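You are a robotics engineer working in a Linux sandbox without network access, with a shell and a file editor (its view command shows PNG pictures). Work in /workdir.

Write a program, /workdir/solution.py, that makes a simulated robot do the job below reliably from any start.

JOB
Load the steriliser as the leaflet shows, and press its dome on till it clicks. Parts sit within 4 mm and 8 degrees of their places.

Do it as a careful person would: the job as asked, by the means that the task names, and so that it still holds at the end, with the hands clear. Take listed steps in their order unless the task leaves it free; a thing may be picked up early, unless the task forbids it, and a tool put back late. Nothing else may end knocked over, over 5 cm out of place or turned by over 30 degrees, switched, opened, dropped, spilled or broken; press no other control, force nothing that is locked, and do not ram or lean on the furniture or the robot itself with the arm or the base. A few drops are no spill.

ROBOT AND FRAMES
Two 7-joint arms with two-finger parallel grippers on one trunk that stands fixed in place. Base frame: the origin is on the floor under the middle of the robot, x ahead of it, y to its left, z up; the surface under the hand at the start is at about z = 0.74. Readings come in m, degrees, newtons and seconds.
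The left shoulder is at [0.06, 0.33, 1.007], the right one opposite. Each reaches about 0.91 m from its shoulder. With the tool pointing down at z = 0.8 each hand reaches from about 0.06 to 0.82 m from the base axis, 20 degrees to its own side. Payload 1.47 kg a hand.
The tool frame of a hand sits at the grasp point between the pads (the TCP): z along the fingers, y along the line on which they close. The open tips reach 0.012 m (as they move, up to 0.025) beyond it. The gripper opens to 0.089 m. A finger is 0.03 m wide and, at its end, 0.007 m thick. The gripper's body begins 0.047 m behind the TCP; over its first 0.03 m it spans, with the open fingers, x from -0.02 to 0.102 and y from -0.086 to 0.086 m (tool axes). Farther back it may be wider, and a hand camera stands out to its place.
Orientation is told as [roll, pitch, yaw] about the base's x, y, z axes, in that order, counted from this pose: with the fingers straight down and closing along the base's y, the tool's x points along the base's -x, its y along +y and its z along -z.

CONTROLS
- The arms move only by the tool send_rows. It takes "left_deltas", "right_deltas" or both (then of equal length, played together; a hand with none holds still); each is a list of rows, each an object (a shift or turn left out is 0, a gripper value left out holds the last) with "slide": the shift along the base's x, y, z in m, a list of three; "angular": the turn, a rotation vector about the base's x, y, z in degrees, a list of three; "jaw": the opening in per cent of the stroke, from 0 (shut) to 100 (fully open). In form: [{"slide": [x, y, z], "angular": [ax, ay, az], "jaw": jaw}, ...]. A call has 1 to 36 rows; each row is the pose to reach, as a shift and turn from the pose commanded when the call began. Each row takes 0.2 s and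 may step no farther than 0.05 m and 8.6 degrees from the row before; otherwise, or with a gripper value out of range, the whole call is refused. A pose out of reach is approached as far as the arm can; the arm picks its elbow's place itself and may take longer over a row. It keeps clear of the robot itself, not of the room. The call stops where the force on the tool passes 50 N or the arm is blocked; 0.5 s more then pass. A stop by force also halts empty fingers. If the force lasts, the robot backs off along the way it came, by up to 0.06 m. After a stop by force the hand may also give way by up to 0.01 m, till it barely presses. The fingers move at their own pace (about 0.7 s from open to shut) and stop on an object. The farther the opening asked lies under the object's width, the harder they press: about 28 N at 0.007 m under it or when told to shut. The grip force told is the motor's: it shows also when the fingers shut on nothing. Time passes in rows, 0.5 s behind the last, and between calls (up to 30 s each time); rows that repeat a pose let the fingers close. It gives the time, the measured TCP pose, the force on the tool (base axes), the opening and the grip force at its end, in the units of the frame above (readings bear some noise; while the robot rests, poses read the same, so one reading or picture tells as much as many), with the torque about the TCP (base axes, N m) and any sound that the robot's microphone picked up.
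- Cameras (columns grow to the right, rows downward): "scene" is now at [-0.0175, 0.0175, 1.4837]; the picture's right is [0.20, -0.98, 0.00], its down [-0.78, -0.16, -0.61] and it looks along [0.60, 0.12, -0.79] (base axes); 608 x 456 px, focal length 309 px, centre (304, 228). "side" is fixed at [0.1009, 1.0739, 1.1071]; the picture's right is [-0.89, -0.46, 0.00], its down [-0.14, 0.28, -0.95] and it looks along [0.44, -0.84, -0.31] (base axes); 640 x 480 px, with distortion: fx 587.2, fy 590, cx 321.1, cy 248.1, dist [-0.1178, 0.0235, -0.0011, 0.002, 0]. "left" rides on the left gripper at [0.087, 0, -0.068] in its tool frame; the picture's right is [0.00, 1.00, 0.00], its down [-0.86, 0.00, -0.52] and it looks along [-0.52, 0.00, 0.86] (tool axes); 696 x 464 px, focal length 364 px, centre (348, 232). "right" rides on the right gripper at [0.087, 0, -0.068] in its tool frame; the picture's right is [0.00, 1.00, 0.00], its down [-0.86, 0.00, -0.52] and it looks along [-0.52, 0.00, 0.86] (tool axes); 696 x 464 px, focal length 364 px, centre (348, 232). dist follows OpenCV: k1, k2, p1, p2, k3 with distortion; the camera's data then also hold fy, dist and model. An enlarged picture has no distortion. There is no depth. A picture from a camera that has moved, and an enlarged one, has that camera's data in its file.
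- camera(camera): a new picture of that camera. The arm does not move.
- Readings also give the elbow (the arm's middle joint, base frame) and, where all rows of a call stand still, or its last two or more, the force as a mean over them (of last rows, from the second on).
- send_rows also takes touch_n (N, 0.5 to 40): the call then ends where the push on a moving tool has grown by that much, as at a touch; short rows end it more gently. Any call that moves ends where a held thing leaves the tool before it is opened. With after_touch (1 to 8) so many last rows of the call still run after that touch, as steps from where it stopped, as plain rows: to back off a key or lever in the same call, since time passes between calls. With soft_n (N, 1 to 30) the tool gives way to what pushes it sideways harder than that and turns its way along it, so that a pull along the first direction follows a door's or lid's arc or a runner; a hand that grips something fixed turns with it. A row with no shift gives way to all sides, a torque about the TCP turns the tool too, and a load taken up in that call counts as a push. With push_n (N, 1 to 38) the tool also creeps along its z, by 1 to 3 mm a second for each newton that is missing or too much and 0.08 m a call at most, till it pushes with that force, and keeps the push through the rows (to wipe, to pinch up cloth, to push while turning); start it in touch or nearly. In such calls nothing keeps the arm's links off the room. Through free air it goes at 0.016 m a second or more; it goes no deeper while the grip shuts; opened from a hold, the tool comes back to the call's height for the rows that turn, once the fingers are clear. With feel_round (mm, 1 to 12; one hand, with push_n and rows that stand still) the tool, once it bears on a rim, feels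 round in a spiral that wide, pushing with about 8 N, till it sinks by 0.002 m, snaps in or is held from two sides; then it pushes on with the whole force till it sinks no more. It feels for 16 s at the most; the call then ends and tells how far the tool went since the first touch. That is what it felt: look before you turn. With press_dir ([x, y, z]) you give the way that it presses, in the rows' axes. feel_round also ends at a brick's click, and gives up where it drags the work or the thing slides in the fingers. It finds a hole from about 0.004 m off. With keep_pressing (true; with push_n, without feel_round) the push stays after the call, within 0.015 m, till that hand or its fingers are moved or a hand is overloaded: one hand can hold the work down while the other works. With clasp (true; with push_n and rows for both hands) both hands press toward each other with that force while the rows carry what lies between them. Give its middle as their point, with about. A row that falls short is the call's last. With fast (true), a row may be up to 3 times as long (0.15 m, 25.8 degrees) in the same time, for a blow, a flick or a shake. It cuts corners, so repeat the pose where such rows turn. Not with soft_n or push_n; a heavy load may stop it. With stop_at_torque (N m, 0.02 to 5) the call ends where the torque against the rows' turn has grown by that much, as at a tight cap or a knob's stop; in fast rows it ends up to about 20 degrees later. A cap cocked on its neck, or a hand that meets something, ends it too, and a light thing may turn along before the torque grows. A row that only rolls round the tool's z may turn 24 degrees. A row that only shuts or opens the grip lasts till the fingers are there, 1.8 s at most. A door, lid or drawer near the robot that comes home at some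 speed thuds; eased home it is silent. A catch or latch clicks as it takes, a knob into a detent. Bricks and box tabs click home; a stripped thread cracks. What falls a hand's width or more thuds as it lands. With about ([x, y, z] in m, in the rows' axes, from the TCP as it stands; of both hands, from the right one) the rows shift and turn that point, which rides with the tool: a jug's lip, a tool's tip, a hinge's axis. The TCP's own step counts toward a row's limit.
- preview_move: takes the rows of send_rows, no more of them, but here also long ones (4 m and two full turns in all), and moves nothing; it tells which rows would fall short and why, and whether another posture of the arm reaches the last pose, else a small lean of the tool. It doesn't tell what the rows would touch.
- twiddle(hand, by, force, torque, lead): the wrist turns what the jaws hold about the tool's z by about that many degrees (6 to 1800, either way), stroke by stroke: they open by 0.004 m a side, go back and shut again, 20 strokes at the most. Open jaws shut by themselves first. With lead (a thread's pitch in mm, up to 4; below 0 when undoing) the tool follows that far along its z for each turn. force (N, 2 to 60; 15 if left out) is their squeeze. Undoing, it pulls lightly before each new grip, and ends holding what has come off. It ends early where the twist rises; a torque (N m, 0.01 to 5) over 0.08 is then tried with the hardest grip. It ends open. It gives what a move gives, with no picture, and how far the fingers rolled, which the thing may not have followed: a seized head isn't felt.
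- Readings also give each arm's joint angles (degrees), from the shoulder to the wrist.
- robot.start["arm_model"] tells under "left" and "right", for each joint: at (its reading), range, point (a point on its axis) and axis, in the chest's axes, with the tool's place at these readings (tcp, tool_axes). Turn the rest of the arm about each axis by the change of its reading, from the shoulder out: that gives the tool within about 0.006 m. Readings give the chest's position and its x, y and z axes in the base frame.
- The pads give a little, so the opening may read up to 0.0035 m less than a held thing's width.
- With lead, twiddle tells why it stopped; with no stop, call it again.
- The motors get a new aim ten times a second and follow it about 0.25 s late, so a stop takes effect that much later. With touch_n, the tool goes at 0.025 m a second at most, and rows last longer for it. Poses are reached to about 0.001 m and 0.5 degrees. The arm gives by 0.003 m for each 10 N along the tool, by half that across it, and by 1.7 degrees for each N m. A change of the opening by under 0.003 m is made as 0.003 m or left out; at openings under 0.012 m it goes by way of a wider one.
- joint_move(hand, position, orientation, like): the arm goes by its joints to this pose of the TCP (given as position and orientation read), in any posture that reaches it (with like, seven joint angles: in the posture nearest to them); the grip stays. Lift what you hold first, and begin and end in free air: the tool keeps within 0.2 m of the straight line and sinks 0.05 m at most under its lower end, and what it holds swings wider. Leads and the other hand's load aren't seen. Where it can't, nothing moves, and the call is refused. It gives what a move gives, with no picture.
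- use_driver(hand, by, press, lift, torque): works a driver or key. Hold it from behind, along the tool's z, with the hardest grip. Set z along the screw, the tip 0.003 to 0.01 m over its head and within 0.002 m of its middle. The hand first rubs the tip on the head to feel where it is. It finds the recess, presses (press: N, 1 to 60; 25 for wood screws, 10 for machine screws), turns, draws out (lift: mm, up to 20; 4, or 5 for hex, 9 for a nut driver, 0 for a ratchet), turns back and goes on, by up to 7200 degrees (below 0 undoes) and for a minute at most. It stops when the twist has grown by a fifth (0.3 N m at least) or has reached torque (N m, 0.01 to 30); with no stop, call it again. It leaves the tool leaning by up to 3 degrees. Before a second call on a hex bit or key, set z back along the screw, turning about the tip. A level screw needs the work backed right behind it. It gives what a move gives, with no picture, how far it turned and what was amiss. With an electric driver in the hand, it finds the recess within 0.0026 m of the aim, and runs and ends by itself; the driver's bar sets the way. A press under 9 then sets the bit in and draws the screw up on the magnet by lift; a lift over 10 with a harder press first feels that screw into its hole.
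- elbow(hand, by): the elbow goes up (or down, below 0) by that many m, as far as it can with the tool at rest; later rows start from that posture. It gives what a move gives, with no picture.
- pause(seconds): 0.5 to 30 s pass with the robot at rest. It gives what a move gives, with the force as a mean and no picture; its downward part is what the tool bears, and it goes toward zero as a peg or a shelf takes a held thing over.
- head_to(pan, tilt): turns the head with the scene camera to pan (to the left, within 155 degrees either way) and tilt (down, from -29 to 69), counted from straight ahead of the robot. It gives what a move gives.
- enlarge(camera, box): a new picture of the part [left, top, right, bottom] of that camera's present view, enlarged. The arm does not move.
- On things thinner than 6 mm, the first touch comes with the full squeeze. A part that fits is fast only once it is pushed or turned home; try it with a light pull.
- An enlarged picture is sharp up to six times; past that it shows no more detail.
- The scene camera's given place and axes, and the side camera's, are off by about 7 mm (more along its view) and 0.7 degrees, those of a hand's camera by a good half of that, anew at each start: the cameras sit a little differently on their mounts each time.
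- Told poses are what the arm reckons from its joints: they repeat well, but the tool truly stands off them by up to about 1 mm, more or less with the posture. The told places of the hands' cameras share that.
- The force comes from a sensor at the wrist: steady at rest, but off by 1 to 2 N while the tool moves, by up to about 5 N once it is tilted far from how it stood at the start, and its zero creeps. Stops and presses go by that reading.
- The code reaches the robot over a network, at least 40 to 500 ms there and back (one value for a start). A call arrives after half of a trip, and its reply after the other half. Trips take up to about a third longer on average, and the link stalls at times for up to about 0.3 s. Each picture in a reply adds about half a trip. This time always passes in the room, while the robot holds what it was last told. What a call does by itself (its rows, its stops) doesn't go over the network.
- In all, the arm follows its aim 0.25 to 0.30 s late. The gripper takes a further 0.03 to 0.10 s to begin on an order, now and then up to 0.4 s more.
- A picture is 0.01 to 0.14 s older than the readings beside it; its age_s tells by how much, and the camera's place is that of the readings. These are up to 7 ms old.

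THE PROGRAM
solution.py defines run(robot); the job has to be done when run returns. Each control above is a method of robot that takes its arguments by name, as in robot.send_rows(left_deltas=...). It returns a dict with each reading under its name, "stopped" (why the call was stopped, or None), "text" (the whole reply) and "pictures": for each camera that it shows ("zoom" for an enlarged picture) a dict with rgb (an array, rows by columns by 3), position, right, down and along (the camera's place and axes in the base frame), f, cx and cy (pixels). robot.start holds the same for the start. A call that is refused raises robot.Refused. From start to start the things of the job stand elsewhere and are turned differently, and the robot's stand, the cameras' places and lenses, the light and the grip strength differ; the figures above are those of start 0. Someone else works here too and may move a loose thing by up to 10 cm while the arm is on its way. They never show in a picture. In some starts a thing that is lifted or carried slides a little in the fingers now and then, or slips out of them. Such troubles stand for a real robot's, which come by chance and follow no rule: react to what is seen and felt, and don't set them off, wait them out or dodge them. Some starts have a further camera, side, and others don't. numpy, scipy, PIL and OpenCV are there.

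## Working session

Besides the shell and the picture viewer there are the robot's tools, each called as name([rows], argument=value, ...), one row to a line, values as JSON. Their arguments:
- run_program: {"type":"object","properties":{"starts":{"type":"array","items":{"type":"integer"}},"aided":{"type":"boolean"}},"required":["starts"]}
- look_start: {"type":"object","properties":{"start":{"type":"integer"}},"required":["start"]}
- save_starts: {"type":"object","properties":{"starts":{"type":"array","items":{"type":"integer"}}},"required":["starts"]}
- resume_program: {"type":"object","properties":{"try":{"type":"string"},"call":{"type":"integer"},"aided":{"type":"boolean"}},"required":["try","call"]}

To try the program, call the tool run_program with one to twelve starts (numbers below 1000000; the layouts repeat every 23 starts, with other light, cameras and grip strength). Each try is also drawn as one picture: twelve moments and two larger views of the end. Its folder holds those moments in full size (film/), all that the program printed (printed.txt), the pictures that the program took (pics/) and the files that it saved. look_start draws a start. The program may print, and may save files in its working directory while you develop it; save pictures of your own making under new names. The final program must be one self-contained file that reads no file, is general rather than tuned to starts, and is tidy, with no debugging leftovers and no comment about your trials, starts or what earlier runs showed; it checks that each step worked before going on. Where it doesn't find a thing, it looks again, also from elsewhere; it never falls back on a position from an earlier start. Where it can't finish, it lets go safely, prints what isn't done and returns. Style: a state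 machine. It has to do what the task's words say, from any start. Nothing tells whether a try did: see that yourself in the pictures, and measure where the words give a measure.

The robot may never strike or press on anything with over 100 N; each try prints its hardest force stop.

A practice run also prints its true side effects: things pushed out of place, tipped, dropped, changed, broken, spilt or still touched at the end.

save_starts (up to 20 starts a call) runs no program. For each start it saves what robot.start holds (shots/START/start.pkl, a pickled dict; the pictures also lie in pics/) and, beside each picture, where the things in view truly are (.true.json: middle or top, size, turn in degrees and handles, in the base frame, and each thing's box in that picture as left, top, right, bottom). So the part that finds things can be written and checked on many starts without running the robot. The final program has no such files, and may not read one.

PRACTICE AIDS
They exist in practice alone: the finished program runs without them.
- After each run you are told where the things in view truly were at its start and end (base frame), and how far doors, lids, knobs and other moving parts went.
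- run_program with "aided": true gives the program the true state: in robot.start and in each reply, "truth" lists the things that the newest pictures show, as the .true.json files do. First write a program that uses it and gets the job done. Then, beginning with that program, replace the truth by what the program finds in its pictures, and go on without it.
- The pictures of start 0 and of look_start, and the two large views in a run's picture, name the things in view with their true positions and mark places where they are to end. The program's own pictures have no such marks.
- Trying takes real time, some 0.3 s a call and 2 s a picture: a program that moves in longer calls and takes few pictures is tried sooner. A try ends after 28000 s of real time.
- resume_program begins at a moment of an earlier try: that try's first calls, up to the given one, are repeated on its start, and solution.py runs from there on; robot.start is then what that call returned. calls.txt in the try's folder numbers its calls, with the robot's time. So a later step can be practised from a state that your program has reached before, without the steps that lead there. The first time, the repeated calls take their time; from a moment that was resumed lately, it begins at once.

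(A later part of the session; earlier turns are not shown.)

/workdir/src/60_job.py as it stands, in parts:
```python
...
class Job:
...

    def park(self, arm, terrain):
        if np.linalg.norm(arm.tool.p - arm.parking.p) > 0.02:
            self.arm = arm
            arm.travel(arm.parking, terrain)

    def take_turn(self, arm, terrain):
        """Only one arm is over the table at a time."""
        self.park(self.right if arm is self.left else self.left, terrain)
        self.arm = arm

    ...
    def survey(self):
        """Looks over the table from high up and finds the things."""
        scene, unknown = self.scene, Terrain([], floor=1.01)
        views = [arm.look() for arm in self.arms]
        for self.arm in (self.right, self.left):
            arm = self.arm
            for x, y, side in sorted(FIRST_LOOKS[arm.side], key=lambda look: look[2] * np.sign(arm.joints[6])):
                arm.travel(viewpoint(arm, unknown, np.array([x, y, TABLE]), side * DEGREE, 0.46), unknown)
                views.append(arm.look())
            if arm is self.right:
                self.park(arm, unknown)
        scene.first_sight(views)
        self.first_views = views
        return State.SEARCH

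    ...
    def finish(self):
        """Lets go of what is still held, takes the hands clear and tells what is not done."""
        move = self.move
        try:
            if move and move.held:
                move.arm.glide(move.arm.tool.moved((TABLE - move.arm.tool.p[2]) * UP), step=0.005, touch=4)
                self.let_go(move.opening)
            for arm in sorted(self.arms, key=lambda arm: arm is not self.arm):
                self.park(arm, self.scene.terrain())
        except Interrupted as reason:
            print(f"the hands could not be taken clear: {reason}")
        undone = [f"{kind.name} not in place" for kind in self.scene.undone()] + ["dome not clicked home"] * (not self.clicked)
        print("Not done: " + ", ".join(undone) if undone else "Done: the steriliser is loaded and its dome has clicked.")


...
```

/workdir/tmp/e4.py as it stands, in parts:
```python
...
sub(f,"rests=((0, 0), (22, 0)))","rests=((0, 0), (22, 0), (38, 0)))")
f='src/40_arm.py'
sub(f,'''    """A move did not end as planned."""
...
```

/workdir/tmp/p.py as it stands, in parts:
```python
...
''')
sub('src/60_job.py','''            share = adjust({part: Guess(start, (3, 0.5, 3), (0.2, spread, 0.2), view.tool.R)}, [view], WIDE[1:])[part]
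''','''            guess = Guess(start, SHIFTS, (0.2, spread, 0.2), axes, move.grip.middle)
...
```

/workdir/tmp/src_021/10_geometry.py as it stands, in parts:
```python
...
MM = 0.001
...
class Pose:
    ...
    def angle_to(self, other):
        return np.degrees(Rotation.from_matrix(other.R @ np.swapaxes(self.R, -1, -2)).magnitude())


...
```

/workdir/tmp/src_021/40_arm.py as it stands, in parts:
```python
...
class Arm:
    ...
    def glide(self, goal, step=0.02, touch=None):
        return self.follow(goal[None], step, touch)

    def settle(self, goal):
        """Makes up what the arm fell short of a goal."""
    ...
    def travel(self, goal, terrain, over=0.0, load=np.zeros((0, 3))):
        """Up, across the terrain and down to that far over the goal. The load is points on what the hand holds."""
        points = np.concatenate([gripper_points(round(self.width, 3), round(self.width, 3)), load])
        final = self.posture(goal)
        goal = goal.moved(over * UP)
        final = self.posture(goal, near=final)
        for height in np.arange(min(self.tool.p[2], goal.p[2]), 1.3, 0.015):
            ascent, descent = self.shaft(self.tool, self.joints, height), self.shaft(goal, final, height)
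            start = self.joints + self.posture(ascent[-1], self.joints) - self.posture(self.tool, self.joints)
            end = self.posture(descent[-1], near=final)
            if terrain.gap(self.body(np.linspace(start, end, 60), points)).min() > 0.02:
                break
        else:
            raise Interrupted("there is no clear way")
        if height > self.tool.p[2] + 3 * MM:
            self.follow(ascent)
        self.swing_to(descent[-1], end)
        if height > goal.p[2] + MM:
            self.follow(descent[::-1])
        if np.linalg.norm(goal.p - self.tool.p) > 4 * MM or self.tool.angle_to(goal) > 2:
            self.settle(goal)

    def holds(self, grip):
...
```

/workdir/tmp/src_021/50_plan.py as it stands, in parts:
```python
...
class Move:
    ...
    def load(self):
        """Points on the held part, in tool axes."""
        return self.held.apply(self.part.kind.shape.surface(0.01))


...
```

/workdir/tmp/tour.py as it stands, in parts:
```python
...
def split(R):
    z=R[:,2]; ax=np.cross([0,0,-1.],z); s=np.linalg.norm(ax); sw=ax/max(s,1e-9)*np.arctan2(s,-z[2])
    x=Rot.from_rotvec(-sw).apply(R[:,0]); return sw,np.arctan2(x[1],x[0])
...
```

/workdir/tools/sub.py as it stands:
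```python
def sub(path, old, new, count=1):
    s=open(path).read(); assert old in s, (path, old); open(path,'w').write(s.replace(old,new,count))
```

run_program(starts=[46,50,51,53,54,55,57,58,59,60,64,65], aided=true)

```text
start 46: the program ran to its end; ended at 858 s after 453 calls; force stops 0; side effects: none; picture: runs/022_start46/film.png
truly, at the start (base frame, m): steriliser base middle [0.634, 0.176, 0.761], turned 57.0 degrees; peg rack middle [0.651, 0.513, 0.779], turned -158.0 degrees; upturned bottle middle [0.414, 0.637, 0.765], turned -180.0 degrees; bottle collar middle [0.35, 0.238, 0.75], turned 72.0 degrees; latex teat middle [0.46, -0.075, 0.759], turned -162.0 degrees; upturned bottle middle [0.425, 0.428, 0.806], turned -65.0 degrees; bottle collar middle [0.4, 0.034, 0.75], turned 27.0 degrees; latex teat middle [0.366, -0.237, 0.759], turned -18.0 degrees; upturned bottle middle [0.37, 0.337, 0.796], turned -156.0 degrees; bottle collar middle [0.443, -0.245, 0.75], turned -83.0 degrees; latex teat middle [0.48, -0.38, 0.759], turned -117.0 degrees; soother middle [0.425, 0.264, 0.776], turned -90.0 degrees; soother middle [0.492, 0.065, 0.754], turned -97.0 degrees; steriliser dome middle [0.646, -0.201, 0.819], turned 85.0 degrees; draining board middle [0.425, 0.35, 0.76], turned -90.0 degrees
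truly, at the end (base frame, m): steriliser base middle [0.634, 0.176, 0.761], turned 57.0 degrees; peg rack middle [0.636, 0.176, 0.797], turned 162.0 degrees; upturned bottle middle [0.57, 0.197, 0.818], turned -107.0 degrees; bottle collar middle [0.657, 0.241, 0.772], turned 169.0 degrees; latex teat middle [0.668, 0.113, 0.801], turned -176.0 degrees; upturned bottle middle [0.704, 0.154, 0.818], turned -98.0 degrees; bottle collar middle [0.668, 0.112, 0.772], turned 48.0 degrees; latex teat middle [0.574, 0.144, 0.801], turned 6.0 degrees; upturned bottle middle [0.616, 0.108, 0.818], turned 178.0 degrees; bottle collar middle [0.574, 0.143, 0.772], turned -49.0 degrees; latex teat middle [0.657, 0.242, 0.801], turned -121.0 degrees; soother middle [0.699, 0.208, 0.788], turned -96.0 degrees; soother middle [0.604, 0.238, 0.788], turned -166.0 degrees; steriliser dome middle [0.634, 0.176, 0.849], turned 136.0 degrees; draining board middle [0.425, 0.35, 0.76], turned -90.0 degrees

start 50: the program ran to its end; ended at 678 s after 425 calls; force stops 0; side effects: none; picture: runs/022_start50/film.png
truly, at the start (base frame, m): steriliser base middle [0.76, 0.191, 0.761], turned 87.0 degrees; peg rack middle [0.807, 0.545, 0.779], turned 176.0 degrees; upturned bottle middle [0.515, 0.351, 0.796], turned 87.0 degrees; bottle collar middle [0.552, 0.136, 0.75], turned -9.0 degrees; latex teat middle [0.603, -0.265, 0.759], turned 113.0 degrees; upturned bottle middle [0.652, 0.64, 0.796], turned 172.0 degrees; bottle collar middle [0.538, -0.055, 0.75], turned -72.0 degrees; latex teat middle [0.65, -0.168, 0.759], turned 99.0 degrees; upturned bottle middle [0.675, 0.386, 0.764], turned -84.0 degrees; bottle collar middle [0.669, -0.002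, 0.75], turned -166.0 degrees; latex teat middle [0.637, -0.07, 0.759], turned 101.0 degrees; soother middle [0.552, 0.494, 0.772], turned -81.0 degrees; soother middle [0.62, 0.481, 0.759], turned -92.0 degrees; steriliser dome middle [0.871, -0.079, 0.819], turned -82.0 degrees; draining board middle [0.575, 0.4, 0.76], turned -90.0 degrees
truly, at the end (base frame, m): steriliser base middle [0.761, 0.191, 0.761], turned 87.0 degrees; peg rack middle [0.762, 0.191, 0.797], turned 134.0 degrees; upturned bottle middle [0.714, 0.241, 0.818], turned 68.0 degrees; bottle collar middle [0.762, 0.12, 0.772], turned 102.0 degrees; latex teat middle [0.691, 0.192, 0.801], turned -165.0 degrees; upturned bottle middle [0.812, 0.14, 0.818], turned 134.0 degrees; bottle collar middle [0.692, 0.192, 0.772], turned -39.0 degrees; latex teat middle [0.761, 0.121, 0.801], turned -178.0 degrees; upturned bottle middle [0.712, 0.142, 0.818], turned -85.0 degrees; bottle collar middle [0.813, 0.24, 0.772], turned -158.0 degrees; latex teat middle [0.813, 0.24, 0.801], turned 75.0 degrees; soother middle [0.831, 0.19, 0.789], turned -81.0 degrees; soother middle [0.764, 0.262, 0.788], turned 118.0 degrees; steriliser dome middle [0.761, 0.191, 0.849], turned -74.0 degrees; draining board middle [0.575, 0.4, 0.76], turned -90.0 degrees

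start 51: the program ran to its end; ended at 760 s after 430 calls; force stops 0; side effects: none; picture: runs/022_start51/film.png
truly, at the start (base frame, m): steriliser base middle [0.679, 0.174, 0.761], turned -96.0 degrees; peg rack middle [0.702, 0.576, 0.779], turned -83.0 degrees; upturned bottle middle [0.498, 0.527, 0.806], turned -93.0 degrees; bottle collar middle [0.501, 0.118, 0.75], turned -84.0 degrees; latex teat middle [0.453, -0.249, 0.759], turned 83.0 degrees; upturned bottle middle [0.41, 0.554, 0.796], turned 2.0 degrees; bottle collar middle [0.45, 0.05, 0.75], turned -89.0 degrees; latex teat middle [0.461, -0.159, 0.759], turned 114.0 degrees; upturned bottle middle [0.646, 0.389, 0.796], turned 26.0 degrees; bottle collar middle [0.559, -0.148, 0.75], turned -87.0 degrees; latex teat middle [0.547, -0.024, 0.759], turned 162.0 degrees; soother middle [0.482, 0.635, 0.763], turned -7.0 degrees; soother middle [0.421, 0.222, 0.763], turned -38.0 degrees; steriliser dome middle [0.741, -0.145, 0.819], turned 109.0 degrees; draining board middle [0.49, 0.367, 0.76], turned -93.0 degrees
truly, at the end (base frame, m): steriliser base middle [0.679, 0.174, 0.761], turned -96.0 degrees; peg rack middle [0.68, 0.173, 0.797], turned -119.0 degrees; upturned bottle middle [0.715, 0.235, 0.818], turned -132.0 degrees; bottle collar middle [0.619, 0.207, 0.772], turned -48.0 degrees; latex teat middle [0.619, 0.207, 0.801], turned 92.0 degrees; upturned bottle middle [0.647, 0.112, 0.818], turned -47.0 degrees; bottle collar middle [0.7, 0.106, 0.772], turned -123.0 degrees; latex teat middle [0.747, 0.193, 0.801], turned 118.0 degrees; upturned bottle middle [0.742, 0.138, 0.818], turned -4.0 degrees; bottle collar middle [0.748, 0.192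, 0.772], turned -41.0 degrees; latex teat middle [0.7, 0.106, 0.801], turned 144.0 degrees; soother middle [0.614, 0.154, 0.788], turned -51.0 degrees; soother middle [0.661, 0.24, 0.788], turned -27.0 degrees; steriliser dome middle [0.679, 0.174, 0.849], turned 118.0 degrees; draining board middle [0.49, 0.367, 0.76], turned -93.0 degrees

start 53: the program ran to its end; ended at 931 s after 485 calls; force stops 0; side effects: none; picture: runs/022_start53/film.png
truly, at the start (base frame, m): steriliser base middle [0.742, 0.113, 0.761], turned -97.0 degrees; peg rack middle [0.799, 0.48, 0.779], turned 83.0 degrees; upturned bottle middle [0.525, 0.46, 0.806], turned -90.0 degrees; bottle collar middle [0.455, 0.209, 0.75], turned 81.0 degrees; latex teat middle [0.577, -0.206, 0.759], turned 62.0 degrees; upturned bottle middle [0.525, 0.378, 0.806], turned -65.0 degrees; bottle collar middle [0.502, -0.174, 0.75], turned -106.0 degrees; latex teat middle [0.612, -0.367, 0.759], turned -139.0 degrees; upturned bottle middle [0.5, 0.042, 0.796], turned -41.0 degrees; bottle collar middle [0.567, -0.053, 0.75], turned 88.0 degrees; latex teat middle [0.522, -0.298, 0.759], turned -35.0 degrees; soother middle [0.458, 0.506, 0.763], turned -16.0 degrees; soother middle [0.638, 0.287, 0.763], turned -32.0 degrees; steriliser dome middle [0.762, -0.195, 0.819], turned -180.0 degrees; draining board middle [0.525, 0.3, 0.76], turned -90.0 degrees
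truly, at the end (base frame, m): steriliser base middle [0.743, 0.112, 0.761], turned -97.0 degrees; peg rack middle [0.744, 0.112, 0.797], turned 56.0 degrees; upturned bottle middle [0.687, 0.151, 0.818], turned -116.0 degrees; bottle collar middle [0.676, 0.097, 0.772], turned 92.0 degrees; latex teat middle [0.803, 0.072, 0.801], turned 93.0 degrees; upturned bottle middle [0.706, 0.054, 0.818], turned -107.0 degrees; bottle collar middle [0.803, 0.074, 0.772], turned -57.0 degrees; latex teat middle [0.675, 0.099, 0.801], turned -169.0 degrees; upturned bottle middle [0.784, 0.17, 0.818], turned 1.0 degrees; bottle collar middle [0.731, 0.18, 0.772], turned -165.0 degrees; latex teat middle [0.731, 0.181, 0.801], turned -35.0 degrees; soother middle [0.758, 0.044, 0.788], turned 33.0 degrees; soother middle [0.813, 0.126, 0.788], turned -9.0 degrees; steriliser dome middle [0.743, 0.112, 0.849], turned 170.0 degrees; draining board middle [0.525, 0.3, 0.76], turned -90.0 degrees

start 54: the program ran to its end; ended at 695 s after 418 calls; force stops 0; side effects: none; picture: runs/022_start54/film.png
truly, at the start (base frame, m): steriliser base middle [0.735, 0.213, 0.761], turned -94.0 degrees; peg rack middle [0.748, 0.512, 0.779], turned -77.0 degrees; upturned bottle middle [0.501, 0.554, 0.806], turned 160.0 degrees; bottle collar middle [0.528, 0.134, 0.75], turned -111.0 degrees; latex teat middle [0.567, -0.224, 0.759], turned -3.0 degrees; upturned bottle middle [0.481, 0.285, 0.796], turned -82.0 degrees; bottle collar middle [0.504, 0.046, 0.75], turned -167.0 degrees; latex teat middle [0.599, -0.15, 0.759], turned -147.0 degrees; upturned bottle middle [0.654, 0.348, 0.764], turned 90.0 degrees; bottle collar middle [0.559, -0.056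, 0.75], turned 171.0 degrees; latex teat middle [0.574, 0.025, 0.759], turned 174.0 degrees; soother middle [0.491, 0.385, 0.763], turned 99.0 degrees; soother middle [0.494, 0.218, 0.763], turned -28.0 degrees; steriliser dome middle [0.839, -0.08, 0.819], turned 176.0 degrees; draining board middle [0.536, 0.414, 0.76], turned -88.0 degrees
truly, at the end (base frame, m): steriliser base middle [0.735, 0.213, 0.761], turned -94.0 degrees; peg rack middle [0.736, 0.212, 0.797], turned -100.0 degrees; upturned bottle middle [0.806, 0.199, 0.818], turned 86.0 degrees; bottle collar middle [0.667, 0.224, 0.772], turned -106.0 degrees; latex teat middle [0.667, 0.224, 0.801], turned -7.0 degrees; upturned bottle middle [0.749, 0.28, 0.818], turned -69.0 degrees; bottle collar middle [0.776, 0.156, 0.772], turned -142.0 degrees; latex teat middle [0.793, 0.252, 0.801], turned -112.0 degrees; upturned bottle middle [0.723, 0.143, 0.818], turned 125.0 degrees; bottle collar middle [0.794, 0.252, 0.772], turned -147.0 degrees; latex teat middle [0.776, 0.155, 0.801], turned -172.0 degrees; soother middle [0.695, 0.269, 0.788], turned 91.0 degrees; soother middle [0.679, 0.172, 0.788], turned 0.0 degrees; steriliser dome middle [0.735, 0.213, 0.849], turned -145.0 degrees; draining board middle [0.536, 0.414, 0.76], turned -88.0 degrees

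start 55: the program ran to its end; ended at 765 s after 398 calls; force stops 0; side effects: none; picture: runs/022_start55/film.png
truly, at the start (base frame, m): steriliser base middle [0.634, 0.114, 0.761], turned -102.0 degrees; peg rack middle [0.655, 0.409, 0.779], turned -10.0 degrees; upturned bottle middle [0.478, 0.419, 0.796], turned -59.0 degrees; bottle collar middle [0.412, 0.041, 0.75], turned -26.0 degrees; latex teat middle [0.409, -0.188, 0.759], turned -127.0 degrees; upturned bottle middle [0.476, 0.498, 0.796], turned -170.0 degrees; bottle collar middle [0.466, -0.402, 0.75], turned 103.0 degrees; latex teat middle [0.455, -0.325, 0.759], turned -103.0 degrees; upturned bottle middle [0.503, 0.343, 0.765], turned -81.0 degrees; bottle collar middle [0.38, -0.081, 0.75], turned -117.0 degrees; latex teat middle [0.401, -0.405, 0.759], turned -151.0 degrees; soother middle [0.347, 0.153, 0.763], turned 69.0 degrees; soother middle [0.346, 0.359, 0.763], turned 143.0 degrees; steriliser dome middle [0.641, -0.195, 0.819], turned 19.0 degrees; draining board middle [0.389, 0.323, 0.76], turned -89.0 degrees
truly, at the end (base frame, m): steriliser base middle [0.634, 0.114, 0.761], turned -102.0 degrees; peg rack middle [0.635, 0.114, 0.797], turned -28.0 degrees; upturned bottle middle [0.669, 0.175, 0.818], turned -85.0 degrees; bottle collar middle [0.701, 0.135, 0.772], turned 27.0 degrees; latex teat middle [0.702, 0.135, 0.801], turned -114.0 degrees; upturned bottle middle [0.698, 0.08, 0.818], turned 129.0 degrees; bottle collar middle [0.603, 0.052, 0.772], turned 133.0 degrees; latex teat middle [0.614, 0.181, 0.801], turned -74.0 degrees; upturned bottle middle [0.574, 0.146, 0.818], turned 56.0 degrees; bottle collar middle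 [0.614, 0.18, 0.772], turned -94.0 degrees; latex teat middle [0.602, 0.051, 0.801], turned -66.0 degrees; soother middle [0.657, 0.047, 0.788], turned 78.0 degrees; soother middle [0.569, 0.093, 0.788], turned 113.0 degrees; steriliser dome middle [0.634, 0.114, 0.849], turned 51.0 degrees; draining board middle [0.389, 0.323, 0.76], turned -89.0 degrees

start 57: the program ran to its end; ended at 714 s after 435 calls; force stops 0; side effects: none; picture: runs/022_start57/film.png
truly, at the start (base frame, m): steriliser base middle [0.718, 0.216, 0.761], turned -103.0 degrees; peg rack middle [0.747, 0.518, 0.779], turned -96.0 degrees; upturned bottle middle [0.596, 0.628, 0.765], turned 124.0 degrees; bottle collar middle [0.552, 0.001, 0.75], turned -33.0 degrees; latex teat middle [0.499, -0.339, 0.759], turned 44.0 degrees; upturned bottle middle [0.584, 0.417, 0.796], turned -63.0 degrees; bottle collar middle [0.562, -0.083, 0.75], turned -76.0 degrees; latex teat middle [0.644, -0.284, 0.759], turned -31.0 degrees; upturned bottle middle [0.458, 0.332, 0.796], turned 75.0 degrees; bottle collar middle [0.557, -0.237, 0.75], turned 50.0 degrees; latex teat middle [0.478, 0.026, 0.759], turned -56.0 degrees; soother middle [0.531, 0.308, 0.772], turned -11.0 degrees; soother middle [0.451, 0.23, 0.763], turned 90.0 degrees; steriliser dome middle [0.738, -0.072, 0.819], turned 90.0 degrees; draining board middle [0.525, 0.35, 0.76], turned -90.0 degrees
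truly, at the end (base frame, m): steriliser base middle [0.718, 0.216, 0.761], turned -103.0 degrees; peg rack middle [0.717, 0.216, 0.797], turned -106.0 degrees; upturned bottle middle [0.697, 0.148, 0.818], turned -123.0 degrees; bottle collar middle [0.75, 0.155, 0.772], turned -95.0 degrees; latex teat middle [0.751, 0.154, 0.801], turned 43.0 degrees; upturned bottle middle [0.785, 0.196, 0.818], turned -122.0 degrees; bottle collar middle [0.778, 0.248, 0.772], turned -36.0 degrees; latex teat middle [0.65, 0.235, 0.801], turned 88.0 degrees; upturned bottle middle [0.737, 0.283, 0.818], turned 68.0 degrees; bottle collar middle [0.65, 0.236, 0.772], turned 85.0 degrees; latex teat middle [0.777, 0.249, 0.801], turned -29.0 degrees; soother middle [0.683, 0.277, 0.788], turned -14.0 degrees; soother middle [0.656, 0.182, 0.788], turned 99.0 degrees; steriliser dome middle [0.718, 0.216, 0.849], turned 105.0 degrees; draining board middle [0.525, 0.35, 0.76], turned -90.0 degrees

start 58: the program ran to its end; ended at 712 s after 418 calls; force stops 0; side effects: none; picture: runs/022_start58/film.png
truly, at the start (base frame, m): steriliser base middle [0.671, 0.166, 0.761], turned -164.0 degrees; peg rack middle [0.741, 0.501, 0.779], turned -173.0 degrees; upturned bottle middle [0.522, 0.639, 0.796], turned -51.0 degrees; bottle collar middle [0.464, 0.073, 0.75], turned 139.0 degrees; latex teat middle [0.42, -0.153, 0.759], turned 90.0 degrees; upturned bottle middle [0.426, 0.606, 0.796], turned 20.0 degrees; bottle collar middle [0.477, -0.281, 0.75], turned 137.0 degrees; latex teat middle [0.475, -0.006, 0.759], turned 174.0 degrees; upturned bottle middle [0.475, 0.346, 0.806], turned -40.0 degrees; bottle collar middle [0.475,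 -0.163, 0.75], turned 93.0 degrees; latex teat middle [0.492, -0.076, 0.759], turned -3.0 degrees; soother middle [0.548, 0.272, 0.76], turned 68.0 degrees; soother middle [0.404, 0.15, 0.763], turned 105.0 degrees; steriliser dome middle [0.693, -0.146, 0.819], turned -79.0 degrees; draining board middle [0.475, 0.35, 0.76], turned -90.0 degrees
truly, at the end (base frame, m): steriliser base middle [0.672, 0.166, 0.761], turned -164.0 degrees; peg rack middle [0.672, 0.166, 0.797], turned 156.0 degrees; upturned bottle middle [0.737, 0.136, 0.818], turned -117.0 degrees; bottle collar middle [0.7, 0.231, 0.772], turned -119.0 degrees; latex teat middle [0.698, 0.101, 0.801], turned -174.0 degrees; upturned bottle middle [0.61, 0.194, 0.818], turned -23.0 degrees; bottle collar middle [0.608, 0.14, 0.772], turned 174.0 degrees; latex teat middle [0.701, 0.23, 0.801], turned 167.0 degrees; upturned bottle middle [0.645, 0.102, 0.818], turned -72.0 degrees; bottle collar middle [0.698, 0.1, 0.772], turned 20.0 degrees; latex teat middle [0.608, 0.14, 0.801], turned 81.0 degrees; soother middle [0.647, 0.232, 0.788], turned 19.0 degrees; soother middle [0.738, 0.191, 0.788], turned 126.0 degrees; steriliser dome middle [0.672, 0.166, 0.849], turned -58.0 degrees; draining board middle [0.475, 0.35, 0.76], turned -90.0 degrees

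start 59: the program ran to its end; ended at 857 s after 504 calls; force stops 0; side effects: none; picture: runs/022_start59/film.png
truly, at the start (base frame, m): steriliser base middle [0.699, 0.109, 0.761], turned -97.0 degrees; peg rack middle [0.739, 0.536, 0.779], turned 147.0 degrees; upturned bottle middle [0.478, 0.551, 0.796], turned 18.0 degrees; bottle collar middle [0.51, -0.002, 0.75], turned -79.0 degrees; latex teat middle [0.492, -0.172, 0.759], turned -51.0 degrees; upturned bottle middle [0.475, 0.295, 0.806], turned -174.0 degrees; bottle collar middle [0.445, -0.073, 0.75], turned -160.0 degrees; latex teat middle [0.481, -0.306, 0.759], turned -149.0 degrees; upturned bottle middle [0.582, 0.333, 0.796], turned -119.0 degrees; bottle collar middle [0.603, -0.353, 0.75], turned -82.0 degrees; latex teat middle [0.405, -0.217, 0.759], turned -178.0 degrees; soother middle [0.4, 0.362, 0.763], turned 175.0 degrees; soother middle [0.478, 0.083, 0.754], turned 29.0 degrees; steriliser dome middle [0.676, -0.15, 0.819], turned -89.0 degrees; draining board middle [0.475, 0.3, 0.76], turned -90.0 degrees
truly, at the end (base frame, m): steriliser base middle [0.699, 0.109, 0.761], turned -97.0 degrees; peg rack middle [0.7, 0.109, 0.797], turned 111.0 degrees; upturned bottle middle [0.636, 0.084, 0.818], turned -40.0 degrees; bottle collar middle [0.766, 0.134, 0.772], turned -18.0 degrees; latex teat middle [0.766, 0.134, 0.801], turned -37.0 degrees; upturned bottle middle [0.676, 0.175, 0.818], turned 171.0 degrees; bottle collar middle [0.671, 0.044, 0.772], turned 54.0 degrees; latex teat middle [0.671, 0.045, 0.801], turned -72.0 degrees; upturned bottle middle [0.726, 0.044, 0.818], turned -175.0 degrees; bottle collar middle [0.637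, 0.138, 0.772], turned -117.0 degrees; latex teat middle [0.637, 0.138, 0.801], turned -87.0 degrees; soother middle [0.729, 0.173, 0.788], turned 157.0 degrees; soother middle [0.764, 0.081, 0.788], turned 97.0 degrees; steriliser dome middle [0.699, 0.109, 0.849], turned -65.0 degrees; draining board middle [0.475, 0.3, 0.76], turned -90.0 degrees

start 60: the program ran to its end; ended at 782 s after 418 calls; force stops 0; side effects: none; picture: runs/022_start60/film.png
truly, at the start (base frame, m): steriliser base middle [0.669, 0.086, 0.761], turned 86.0 degrees; peg rack middle [0.681, 0.374, 0.779], turned -80.0 degrees; upturned bottle middle [0.444, 0.544, 0.796], turned -134.0 degrees; bottle collar middle [0.483, 0.012, 0.75], turned 81.0 degrees; latex teat middle [0.43, -0.186, 0.759], turned 170.0 degrees; upturned bottle middle [0.367, 0.391, 0.796], turned -166.0 degrees; bottle collar middle [0.384, -0.015, 0.75], turned -73.0 degrees; latex teat middle [0.519, -0.329, 0.759], turned 123.0 degrees; upturned bottle middle [0.427, 0.238, 0.806], turned -176.0 degrees; bottle collar middle [0.396, -0.102, 0.75], turned -106.0 degrees; latex teat middle [0.443, -0.288, 0.759], turned 41.0 degrees; soother middle [0.357, 0.11, 0.763], turned 175.0 degrees; soother middle [0.479, 0.134, 0.772], turned 133.0 degrees; steriliser dome middle [0.632, -0.173, 0.819], turned -90.0 degrees; draining board middle [0.449, 0.275, 0.76], turned -88.0 degrees
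truly, at the end (base frame, m): steriliser base middle [0.669, 0.086, 0.761], turned 86.0 degrees; peg rack middle [0.67, 0.087, 0.797], turned -102.0 degrees; upturned bottle middle [0.739, 0.073, 0.818], turned 131.0 degrees; bottle collar middle [0.708, 0.029, 0.772], turned 132.0 degrees; latex teat middle [0.729, 0.125, 0.801], turned 174.0 degrees; upturned bottle middle [0.657, 0.018, 0.818], turned 101.0 degrees; bottle collar middle [0.729, 0.126, 0.772], turned -167.0 degrees; latex teat middle [0.601, 0.102, 0.801], turned -177.0 degrees; upturned bottle middle [0.685, 0.156, 0.818], turned -177.0 degrees; bottle collar middle [0.601, 0.101, 0.772], turned -63.0 degrees; latex teat middle [0.709, 0.029, 0.801], turned 40.0 degrees; soother middle [0.632, 0.146, 0.788], turned -166.0 degrees; soother middle [0.612, 0.049, 0.788], turned 125.0 degrees; steriliser dome middle [0.669, 0.086, 0.849], turned -75.0 degrees; draining board middle [0.449, 0.275, 0.76], turned -88.0 degrees

start 64: the program ran to its end; ended at 266 s after 335 calls; force stops 0; side effects: none; picture: runs/022_start64/film.png
truly, at the start (base frame, m): steriliser base middle [0.589, 0.002, 0.761], turned -90.0 degrees; peg rack middle [0.653, 0.311, 0.779], turned -27.0 degrees; upturned bottle middle [0.348, 0.109, 0.796], turned -125.0 degrees; bottle collar middle [0.351, -0.359, 0.75], turned 126.0 degrees; latex teat middle [0.413, -0.235, 0.759], turned 129.0 degrees; upturned bottle middle [0.402, 0.251, 0.806], turned 118.0 degrees; bottle collar middle [0.492, -0.333, 0.75], turned -178.0 degrees; latex teat middle [0.433, -0.099, 0.759], turned 81.0 degrees; upturned bottle middle [0.449, 0.431, 0.796], turned -69.0 degrees; bottle collar middle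 [0.57, -0.463, 0.75], turned 12.0 degrees; latex teat middle [0.395, -0.45, 0.759], turned -4.0 degrees; soother middle [0.425, 0.114, 0.776], turned -90.0 degrees; soother middle [0.352, -0.053, 0.763], turned -90.0 degrees; steriliser dome middle [0.671, -0.276, 0.819], turned -104.0 degrees; draining board middle [0.425, 0.2, 0.76], turned -90.0 degrees; leaflet middle [0.939, -0.074, 0.873], turned -90.0 degrees
truly, at the end (base frame, m): steriliser base middle [0.589, 0.002, 0.761], turned -90.0 degrees; peg rack middle [0.653, 0.311, 0.779], turned -27.0 degrees; upturned bottle middle [0.348, 0.109, 0.796], turned -125.0 degrees; bottle collar middle [0.351, -0.359, 0.75], turned 126.0 degrees; latex teat middle [0.413, -0.235, 0.759], turned 129.0 degrees; upturned bottle middle [0.402, 0.251, 0.806], turned 118.0 degrees; bottle collar middle [0.492, -0.333, 0.75], turned -178.0 degrees; latex teat middle [0.433, -0.099, 0.759], turned 81.0 degrees; upturned bottle middle [0.449, 0.431, 0.796], turned -69.0 degrees; bottle collar middle [0.57, -0.463, 0.75], turned 12.0 degrees; latex teat middle [0.395, -0.45, 0.759], turned -4.0 degrees; soother middle [0.425, 0.114, 0.776], turned -90.0 degrees; soother middle [0.352, -0.053, 0.763], turned -90.0 degrees; steriliser dome middle [0.671, -0.276, 0.819], turned -104.0 degrees

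start 65: the program ran to its end; ended at 752 s after 403 calls; force stops 0; side effects: none; picture: runs/022_start65/film.png
truly, at the start (base frame, m): steriliser base middle [0.607, 0.04, 0.761], turned -93.0 degrees; peg rack middle [0.595, 0.292, 0.779], turned 93.0 degrees; upturned bottle middle [0.522, 0.471, 0.796], turned -39.0 degrees; bottle collar middle [0.376, -0.026, 0.75], turned 82.0 degrees; latex teat middle [0.456, -0.251, 0.759], turned 126.0 degrees; upturned bottle middle [0.359, 0.172, 0.796], turned -94.0 degrees; bottle collar middle [0.432, -0.095, 0.75], turned -130.0 degrees; latex teat middle [0.382, -0.229, 0.759], turned -45.0 degrees; upturned bottle middle [0.425, 0.246, 0.806], turned -40.0 degrees; bottle collar middle [0.627, -0.389, 0.75], turned 122.0 degrees; latex teat middle [0.392, -0.165, 0.759], turned 57.0 degrees; soother middle [0.356, 0.4, 0.763], turned -158.0 degrees; soother middle [0.396, 0.044, 0.763], turned 47.0 degrees; steriliser dome middle [0.611, -0.212, 0.819], turned -90.0 degrees; draining board middle [0.425, 0.25, 0.76], turned -90.0 degrees
truly, at the end (base frame, m): steriliser base middle [0.607, 0.04, 0.761], turned -93.0 degrees; peg rack middle [0.609, 0.041, 0.797], turned 67.0 degrees; upturned bottle middle [0.638, 0.104, 0.818], turned -78.0 degrees; bottle collar middle [0.672, 0.013, 0.772], turned 104.0 degrees; latex teat middle [0.544, 0.014, 0.801], turned -2.0 degrees; upturned bottle middle [0.581, -0.023, 0.818], turned -120.0 degrees; bottle collar middle [0.582, 0.106, 0.772], turned -132.0 degrees; latex teat middle [0.583, 0.105, 0.801], turned -53.0 degrees; upturned bottle middle [0.546, 0.068, 0.818], turned -58.0 degrees; bottle collar middle [0.544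, 0.015, 0.772], turned 109.0 degrees; latex teat middle [0.674, 0.013, 0.801], turned 61.0 degrees; soother middle [0.673, 0.066, 0.788], turned 172.0 degrees; soother middle [0.635, -0.024, 0.788], turned 14.0 degrees; steriliser dome middle [0.607, 0.04, 0.849], turned -78.0 degrees; draining board middle [0.425, 0.25, 0.76], turned -90.0 degrees
```

```bash
cd /workdir && python3 tools/line.py 022 2>&1 | cut -c1-700; grep -v '^$' runs/022_start64/printed.txt | cut -c1-400 | head -24
```

```text
46: R c c c t t ~thud !carry@168:stopped (left hand): held thing ! Ltea t t109>38 t s s58' b b b91 D' P ~snap | DONE | END 453 857.4 cpu 100 real 1097
50: R c c c t t t s s40 b b b90>90 b88 D' P ~snap | DONE | END 425 677.9 cpu 92 real 950
51: R c c c t !grasp@152:stopped in row 4 (left hand): he! Ltea t t t s s b b b D' P ~snap | DONE | END 430 759.8 cpu 111 real 998
53: R !carry@47:stopped in row 1 (left hand): he! Lrac R c !grasp@101:stopped in row 4 (left hand): he! Lcol c c c t t t' s s b b b !carry@389:stopped (left hand): held thing ! Lbot b D' P ~snap | DONE | END 485 930.7 cpu 115 real 1143
54: R c c c t t t s s b b b90>90 b90 D' P ~snap | DONE | END 418 694.8 cpu 101 real 928
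55: R c c c' t Ltea t t t' s s b b b90 D' P ~snap | DONE | END 398 765.0 cpu 96 real 995
57: Mbot R c c c t t t' s s b b b90>90 b88 D P ~snap | DONE | END 435 713.9 cpu 96 real 937
58: R c c c t t t s s130>72' s59' b b b D P ~snap | DONE | END 418 711.7 cpu 106 real 943
59: R c c !carry@99:stopped (left hand): held thing ! Lcol c c' t !grasp@183:fingers did not close on part! Ltea t t ~thud !carry@236:stopped (left hand): held thing ! Ltea t' t109>38 t s57 s b b b D P ~snap | DONE | END 504 857.0 cpu 117 real 1106
60: R c c c t t t' s s Lbot s b b b D' P ~snap | DONE | END 418 781.5 cpu 118 real 1034
64: !survey@11:arm does not reach its pose! !survey@18:arm does not reach its pose! !survey@25:arm does not reach its pose! !survey@32:arm does not reach its pose! !survey@39:arm does not reach its pose! !survey@46:arm does not reach its pose! !survey@53:arm does not reach its pose! !survey@60:arm does not reach its pose! !survey@67:arm does not reach its pose! !survey@74:arm does not reach its pose! !survey@81:arm does not reach its pose! !survey@88:arm does not reach its pose! !survey@95:arm does not reach its pose! !survey@102:arm does not reach its pose! !survey@109:arm does not reach its pose! !survey@116:arm does not reach its pose! !survey@123:arm does not reach its pose! !survey@130:
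65: R c c c' t t t' s s' b b' b D' P ~snap | DONE | END 403 752.2 cpu 119 real 1019
SURVEY #0 t0
      #8 send_ r n16 p[0.5985, -0.0888, 1.0847] w0.0888 g0.1 F[0.6, 0.0, -0.6]  right hand out of reach, approached as far as the arm can: row 12 (row 12: the arm would meet the other arm; short by 0.003 m and 2.0 degrees)
      #9 send_ r n5 p[0.5985, -0.0891, 1.0843] w0.0888 g0.1 F[0.2, 0.1, -0.5]  right hand out of reach, approached as far as the arm can: row 1 (row 1: the arm would meet the other arm; short by 0.009 m and 5.0 degrees)
      #10 send_ r n5 p[0.5985, -0.0891, 1.0844] w0.0888 g0.1 F[0.2, 0.1, -0.6]  right hand out of reach, approached as far as the arm can: row 1 (row 1: the arm would meet the other arm; short by 0.009 m and 5.0 degrees)
      #11 send_ r n5 p[0.5985, -0.0891, 1.0844] w0.0888 g0.2 F[0.3, 0.1, -0.5]  right hand out of reach, approached as far as the arm can: row 1 (row 1: the arm would meet the other arm; short by 0.009 m and 5.0 degrees)
survey interrupted: the arm does not reach its pose
RECOVER #11 t15
SURVEY #12 t16
      #15 send_ r n5 p[0.5983, -0.0887, 1.1436] w0.0888 g0.1 F[0.3, 0.1, -0.5]  right hand out of reach, approached as far as the arm can: row 1 (row 1: the arm would meet the other arm; short by 0.014 m and 5.0 degrees)
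      #16 send_ r n6 p[0.5983, -0.0887, 1.1436] w0.0888 g0.1 F[0.3, 0.1, -0.5]  right hand out of reach, approached as far as the arm can: row 1 (row 1: the arm would meet the other arm; short by 0.012 m and 4.0 degrees)
      #17 send_ r n6 p[0.5983, -0.0887, 1.1436] w0.0888 g0.0 F[0.3, 0.1, -0.6]  right hand out of reach, approached as far as the arm can: row 1 (row 1: the arm would meet the other arm; short by 0.012 m and 4.0 degrees)
      #18 send_ r n6 p[0.5983, -0.0888, 1.1436] w0.0888 g0.1 F[0.3, 0.1, -0.5]  right hand out of reach, approached as far as the arm can: row 1 (row 1: the arm would meet the other arm; short by 0.012 m and 4.0 degrees)
survey interrupted: the arm does not reach its pose
RECOVER #18 t21
SURVEY #19 t23
      #22 send_ r n6 p[0.5952, -0.0787, 1.1867] w0.0888 g0.1 F[0.4, 0.0, -0.4]  right hand out of reach, approached as far as the arm can: row 2 (row 2: the arm would meet the other arm; short by 0.02 m and 4.0 degrees)
      #23 send_ r n7 p[0.5951, -0.0788, 1.1869] w0.0888 g0.1 F[0.4, 0.0, -0.3]  right hand out of reach, approached as far as the arm can: row 1 (row 1: the arm would meet the other arm; short by 0.015 m and 3.0 degrees)
      #24 send_ r n7 p[0.5951, -0.0788, 1.1869] w0.0888 g0.0 F[0.3, 0.0, -0.3]  right hand out of reach, approached as far as the arm can: row 1 (row 1: the arm would meet the other arm; short by 0.015 m and 3.0 degrees)
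      #25 send_ r n7 p[0.5951, -0.0788, 1.1869] w0.0888 g0.1 F[0.2, 0.1, -0.3]  right hand out of reach, approached as far as the arm can: row 1 (row 1: the arm would meet the other arm; short by 0.015 m and 3.0 degrees)
survey interrupted: the arm does not reach its pose
RECOVER #25 t28
      #26 send_ r n4 p[0.5933, -0.0795, 1.2151] w0.0888 g0.1 F[0.3, 0.2, -0.6]  right hand out of reach, approached as far as the arm can: row 3 (row 3: the arm is stretched; short by 0.016 m and 0.0 degrees)
SURVEY #26 t29
      #29 send_ r n6 p[0.5924, -0.0592, 1.1899] w0.0888 g0.0 F[0.6, 0.4, -0.6]  right hand out of reach, approached as far as the arm can: row 2 (row 2: the arm would meet the other arm; short by 0.008 m and 2.0 degrees)
```

```bash
cd /workdir && head -12 runs/022_start64/calls.txt; ls runs/022_start64 runs/022_start64/pics | head -30; python3 - <<'EOF'
import json,glob,numpy as np
rows=[]
for d in sorted(glob.glob('/workdir/runs/0[12]*_start*')):
    try:
        l=json.load(open(d+'/pics/000_left.json')); r=json.load(open(d+'/pics/000_right.json'))
    except Exception as e: continue
    s=int(d.split('start')[1]); rows.append((s,tuple(np.round(l['position'],2)),tuple(np.round(r['position'],2)),tuple(np.round(l['along'],2)),tuple(np.round(r['along'],2))))
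for x in sorted(set(rows),key=lambda x:(x[0]%23,x[0])): print(x[0]%23,x[0],*[[float(v) for v in t] for t in x[1:3]])
EOF
```

```text
1 1.0 s camera
2 1.4 s camera
3 3.5 s joint_move
4 5.1 s joint_move
5 5.3 s camera
6 7.9 s joint_move
7 8.2 s camera
8 11.7 s send_rows
9 12.7 s send_rows
10 13.6 s send_rows
11 14.6 s send_rows
12 16.2 s send_rows
runs/022_start64:
calls.txt
dump.pkl
film
film.png
pics
printed.txt
solution.py

runs/022_start64/pics:
000_left.json
000_left.png
000_right.json
000_right.png
000_scene.json
000_scene.png
000_side.json
000_side.png
001_left.json
001_left.png
002_right.json
002_right.png
006_right.json
006_right.png
008_right.json
008_right.png
016_left.json
016_left.png
017_right.json
017_right.png
0 0 [0.4, 0.35, 1.12] [0.3, -0.07, 1.16]
0 23 [0.39, 0.32, 1.06] [0.36, -0.13, 1.13]
0 46 [0.43, 0.32, 1.1] [0.3, -0.06, 1.16]
1 1 [0.32, 0.21, 1.16] [0.35, -0.16, 1.12]
1 24 [0.35, 0.14, 1.13] [0.33, -0.2, 1.12]
2 2 [0.35, 0.14, 1.1] [0.39, -0.23, 1.07]
2 25 [0.35, 0.16, 1.14] [0.36, -0.27, 1.08]
3 3 [0.36, 0.12, 1.07] [0.39, -0.19, 1.05]
3 26 [0.34, 0.18, 1.08] [0.33, -0.2, 1.16]
3 49 [0.3, 0.09, 1.16] [0.32, -0.22, 1.11]
4 4 [0.37, 0.28, 1.08] [0.37, -0.06, 1.08]
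4 27 [0.29, 0.27, 1.16] [0.3, -0.03, 1.14]
4 50 [0.32, 0.35, 1.1] [0.37, -0.09, 1.1]
5 5 [0.3, 0.25, 1.13] [0.37, -0.06, 1.07]
5 28 [0.32, 0.21, 1.16] [0.37, -0.1, 1.11]
5 51 [0.36, 0.3, 1.11] [0.36, -0.14, 1.12]
6 6 [0.35, 0.31, 1.13] [0.36, -0.13, 1.09]
6 29 [0.38, 0.33, 1.09] [0.4, -0.09, 1.1]
7 7 [0.4, 0.24, 1.06] [0.37, -0.1, 1.08]
7 30 [0.33, 0.21, 1.16] [0.37, -0.1, 1.09]
7 53 [0.29, 0.27, 1.16] [0.36, -0.11, 1.07]
8 8 [0.3, 0.25, 1.15] [0.29, -0.1, 1.14]
8 31 [0.36, 0.3, 1.08] [0.36, -0.12, 1.08]
8 54 [0.32, 0.34, 1.1] [0.36, -0.1, 1.11]
9 9 [0.38, 0.2, 1.1] [0.34, -0.19, 1.15]
9 32 [0.35, 0.25, 1.13] [0.36, -0.12, 1.07]
9 55 [0.35, 0.16, 1.1] [0.35, -0.16, 1.09]
10 10 [0.35, 0.14, 1.11] [0.31, -0.24, 1.13]
10 33 [0.37, 0.08, 1.11] [0.3, -0.25, 1.12]
11 11 [0.49, 0.33, 1.08] [0.36, -0.13, 1.13]
11 34 [0.31, 0.23, 1.14] [0.29, -0.1, 1.15]
11 57 [0.32, 0.22, 1.16] [0.35, -0.17, 1.12]
12 12 [0.46, 0.32, 1.08] [0.35, -0.16, 1.11]
12 35 [0.34, 0.19, 1.15] [0.33, -0.2, 1.13]
12 58 [0.33, 0.21, 1.11] [0.35, -0.16, 1.11]
13 13 [0.34, 0.18, 1.09] [0.35, -0.16, 1.06]
13 36 [0.35, 0.14, 1.11] [0.33, -0.19, 1.13]
13 59 [0.35, 0.16, 1.14] [0.35, -0.16, 1.08]
14 14 [0.4, 0.26, 1.08] [0.35, -0.15, 1.1]
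14 37 [0.32, 0.22, 1.14] [0.35, -0.16, 1.09]
14 60 [0.36, 0.25, 1.05] [0.34, -0.18, 1.12]
15 15 [0.32, 0.22, 1.16] [0.29, -0.09, 1.15]
15 38 [0.29, 0.27, 1.13] [0.29, -0.12, 1.15]
16 16 [0.28, 0.13, 1.15] [0.35, -0.14, 1.09]
16 39 [0.35, 0.16, 1.11] [0.34, -0.18, 1.13]
17 17 [0.35, 0.15, 1.11] [0.33, -0.21, 1.15]
17 40 [0.34, 0.18, 1.09] [0.3, -0.26, 1.14]
18 18 [0.38, -0.02, 1.1] [0.31, -0.34, 1.16]
18 41 [0.3, 0.03, 1.16] [0.35, -0.5, 1.16]
18 64 [0.48, 0.02, 1.05] [0.31, -0.45, 1.14]
19 19 [0.36, 0.13, 1.08] [0.31, -0.23, 1.11]
19 42 [0.35, 0.15, 1.08] [0.31, -0.23, 1.1]
19 65 [0.35, 0.15, 1.13] [0.31, -0.24, 1.11]
```

```bash
cd /workdir && python3 - <<'EOF'
import sys; sys.path.insert(0,'tools')
from sub import sub
sub('src/40_arm.py','''        if np.linalg.norm(goal.p - self.tool.p) > 4 * MM or self.tool.angle_to(goal) > 2:
            self.settle(goal)
''','''        if np.linalg.norm(goal.p - self.tool.p) > 4 * MM or self.tool.angle_to(goal) > 2:
            self.glide(goal)
''')
sub('src/60_job.py','''        for self.arm in (self.right, self.left):
            arm = self.arm
''','''        for arm in (self.arm, self.other(self.arm)):
            self.take_turn(arm, unknown)
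''')
sub('src/60_job.py','''            if arm is self.right:
                self.park(arm, unknown)
''','')
sub('src/60_job.py','''    def park(self, arm, terrain):''','''    def other(self, arm):
        return self.right if arm is self.left else self.left

    def park(self, arm, terrain):''')
sub('src/60_job.py','self.park(self.right if arm is self.left else self.left, terrain)','self.park(self.other(arm), terrain)')
sub('src/60_job.py','for arm in sorted(self.arms, key=lambda arm: arm is not self.arm):','for arm in (self.arm, self.other(self.arm)):')
EOF
for s in 46 53 55 59 60 57; do echo == $s; grep -v '^$' runs/022_start$s/printed.txt | grep -A3 "LOST\|MISSING \['" | grep "LOST\|FOUND\|TRUTH\|interrupted" | cut -c1-200; done; grep -h -B1 -A6 "MOVE.*dome" runs/022_start*/printed.txt | grep "TOUCH\|held#" | cut -c1-120 | head -0; for s in 46 50 51 53 54 55 57 58 59 60 65; do grep -v '^$' runs/022_start$s/printed.txt | awk '/MOVE.*dome/{p=1} /PRESS/{p=0} p' | grep "held#\|fit#.*base\|TOUCH" | tail -3 | cut -c1-110 | tr '\n' ' '; echo; done
```

```text
== 46
    LOST teat e[-45.6 -41.7 -42.0] T0/0 [0.62  0.071 0.759]
    TRUTH#174 teat is at [0.607, 0.011, 0.751] T109
== 53
    LOST rack e[0.5 -0.1 -50.0] T0/0 y0.1 [0.8   0.481 0.779]
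    TRUTH#55 rack is at [0.79, 0.479, 0.779] T0
    LOST collar e[-1.2 -0.8 -0.2] T0/0 [ 0.501 -0.175  0.75 ]
    TRUTH#110 collar is at [0.477, -0.198, 0.75] T0
    LOST bottle e[-130.9 110.5 -22.0] T0/0 [0.653 0.281 0.796]
    TRUTH#395 bottle is at [0.62, 0.353, 0.796] T0
== 55
    LOST teat e[30.5 57.5 0.6] T0/0 [ 0.409 -0.19   0.76 ]
== 59
    LOST collar e[-1.5 -1.7 -50.3] T0/0 [ 0.443 -0.075  0.75 ]
    TRUTH#108 collar is at [0.465, -0.018, 0.75] T0
    LOST teat e[-1.0 -0.3 0.4] T0/0 [ 0.491 -0.172  0.759]
    TRUTH#193 teat is at [0.492, -0.172, 0.759] T0
    FOUND ['teat e[0.5 -0.1 0.8] T0/0[ 0.493 -0.172  0.76 ]'] MISSING []
    LOST teat e[174.9 133.5 -51.0] T0/0 [ 0.579 -0.083  0.759]
    TRUTH#244 teat is at [0.494, -0.121, 0.751] T108
== 60
    LOST bottle e[-0.6 0.4 0.9] T0/0 [0.426 0.238 0.807]
    TRUTH#256 bottle is at [0.427, 0.238, 0.806] T0
    FOUND ['bottle e[-0.9 0.5 0.3] T0/0[0.426 0.239 0.806]'] MISSING []
== 57
    FOUND [] MISSING ['bottle']
    FOUND ['bottle e[0.5 0.7 0.7] T90/90[0.596 0.629 0.766]'] MISSING []
    held#417 dome e[0.2 0.2 -0.2] T0/0 moved[0.1 -0.6 0.2] 0.1deg s0.54 n1     fit#417 base e[-0.2 -0.0 -1.2] T0/0 moved[-1.2 0.1 -0.0] 0.0deg s0.73       #419 send_ r n11 p[0.6292, 0.1721, 0.9328] w0.0355 g26.9 F[-0.2, -0.1, 0.4] TOUCH M[-0.12, 0.11, 0.01] 
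    held#374 dome e[2.0 -0.1 1.1] T0/0 moved[-0.0 -0.6 -0.6] 0.1deg s0.54 n1     held#378 dome e[1.7 0.3 0.7] T0/0 moved[-0.2 0.2 0.3] 0.1deg s0.46 n1     fit#378 base e[1.7 0.2 -0.0] T0/0 moved[-0.3 1.1 -0.1] 0.0deg s0.46 
    held#388 dome e[1.9 -0.9 0.2] T0/0 moved[0.0 -0.0 0.1] 0.1deg s0.55 n1     fit#388 base e[1.9 -0.9 -0.8] T0/0 moved[0.9 -1.0 -0.1] 0.0deg s0.54       #393 send_ r n12 p[0.6753, 0.1695, 0.9329] w0.0347 g21.8 F[0.1, -0.2, -1.6] TOUCH M[0.04, -0.02, 0.03] 
    held#441 dome e[-0.2 1.2 0.2] T0/0 moved[-0.0 0.5 -0.8] 0.0deg s0.59 n1     fit#441 base e[0.5 0.0 -0.9] T0/0 moved[-0.3 1.4 -0.3] 0.0deg s0.42       #446 send_ r n12 p[0.7308, 0.1064, 0.9308] w0.0356 g16.4 F[-1.5, 0.3, -0.5] TOUCH M[-0.17, -0.15, -0.07] 
    held#378 dome e[0.1 1.4 1.1] T1/1 moved[0.1 0.4 -0.2] 0.1deg s0.49 n1     fit#378 base e[0.8 2.9 -2.5] T1/0 moved[0.9 2.6 0.3] 0.0deg s0.46       #383 send_ r n12 p[0.7279, 0.2093, 0.9335] w0.0352 g22.0 F[-0.9, -0.5, 0.3] TOUCH M[0.05, -0.06, -0.02] 
    held#362 dome e[0.4 -1.2 -0.0] T0/0 moved[-0.2 -0.5 -0.8] 0.1deg s0.59 n1     fit#362 base e[0.3 -2.0 -1.0] T0/0 moved[-0.3 -0.7 -0.1] 0.0deg s0.31       #364 send_ r n11 p[0.629, 0.1079, 0.9319] w0.0352 g17.0 F[-0.1, -0.3, -1.9] TOUCH M[0.03, -0.08, 0.03] 
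    held#397 dome e[0.4 1.0 -0.4] T1/1 moved[-0.2 -0.2 -0.3] 0.0deg s0.55 n1     fit#397 base e[0.7 1.0 -1.9] T1/0 moved[-0.2 0.2 0.5] 0.0deg s0.58       #400 send_ l n11 p[0.7146, 0.2183, 0.9334] w0.0357 g19.4 F[1.3, -0.4, -1.3] TOUCH M[0.04, 0.14, 0.01] 
    held#380 dome e[-0.3 0.6 -0.4] T0/0 moved[0.3 0.4 0.1] 0.1deg s0.57 n1     fit#380 base e[-1.0 1.3 -1.1] T0/0 moved[-0.4 0.1 -0.4] 0.0deg s0.52       #384 send_ l n11 p[0.6642, 0.1694, 0.9316] w0.0357 g27.0 F[0.4, 0.7, -1.8] TOUCH M[-0.16, -0.01, -0.07] 
    held#463 dome e[-0.7 -1.7 -0.2] T0/0 moved[-0.3 -0.1 -0.3] 0.1deg s0.53 n1     fit#463 base e[-1.0 -1.0 -1.3] T0/0 moved[-0.1 0.8 -0.9] 0.0deg s0.63       #465 send_ l n12 p[0.6917, 0.1098, 0.932] w0.0356 g27.7 F[-0.6, -0.6, -0.9] TOUCH M[-0.02, -0.04, 0.05] 
    held#374 dome e[0.7 0.8 0.3] T0/0 moved[0.4 -0.0 -0.2] 0.4deg s0.47 n1     fit#374 base e[0.3 1.8 -0.7] T0/0 moved[1.4 0.5 -0.2] 0.0deg s0.72       #379 send_ r n11 p[0.6633, 0.0836, 0.9328] w0.0347 g22.1 F[-0.8, 0.5, -1.1] TOUCH M[-0.05, -0.08, -0.06] 
    held#364 dome e[-1.3 -1.0 -0.8] T1/1 moved[-1.3 -1.0 -0.4] 1.2deg s0.39 n15     fit#364 base e[-0.2 -0.4 -1.1] T0/0 moved[0.1 -0.8 -0.2] 0.0deg s0.35       #367 send_ r n12 p[0.6031, 0.0383, 0.9322] w0.0348 g19.4 F[-0.2, 0.3, -1.6] TOUCH M[-0.03, 0.0, 0.0] 
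```

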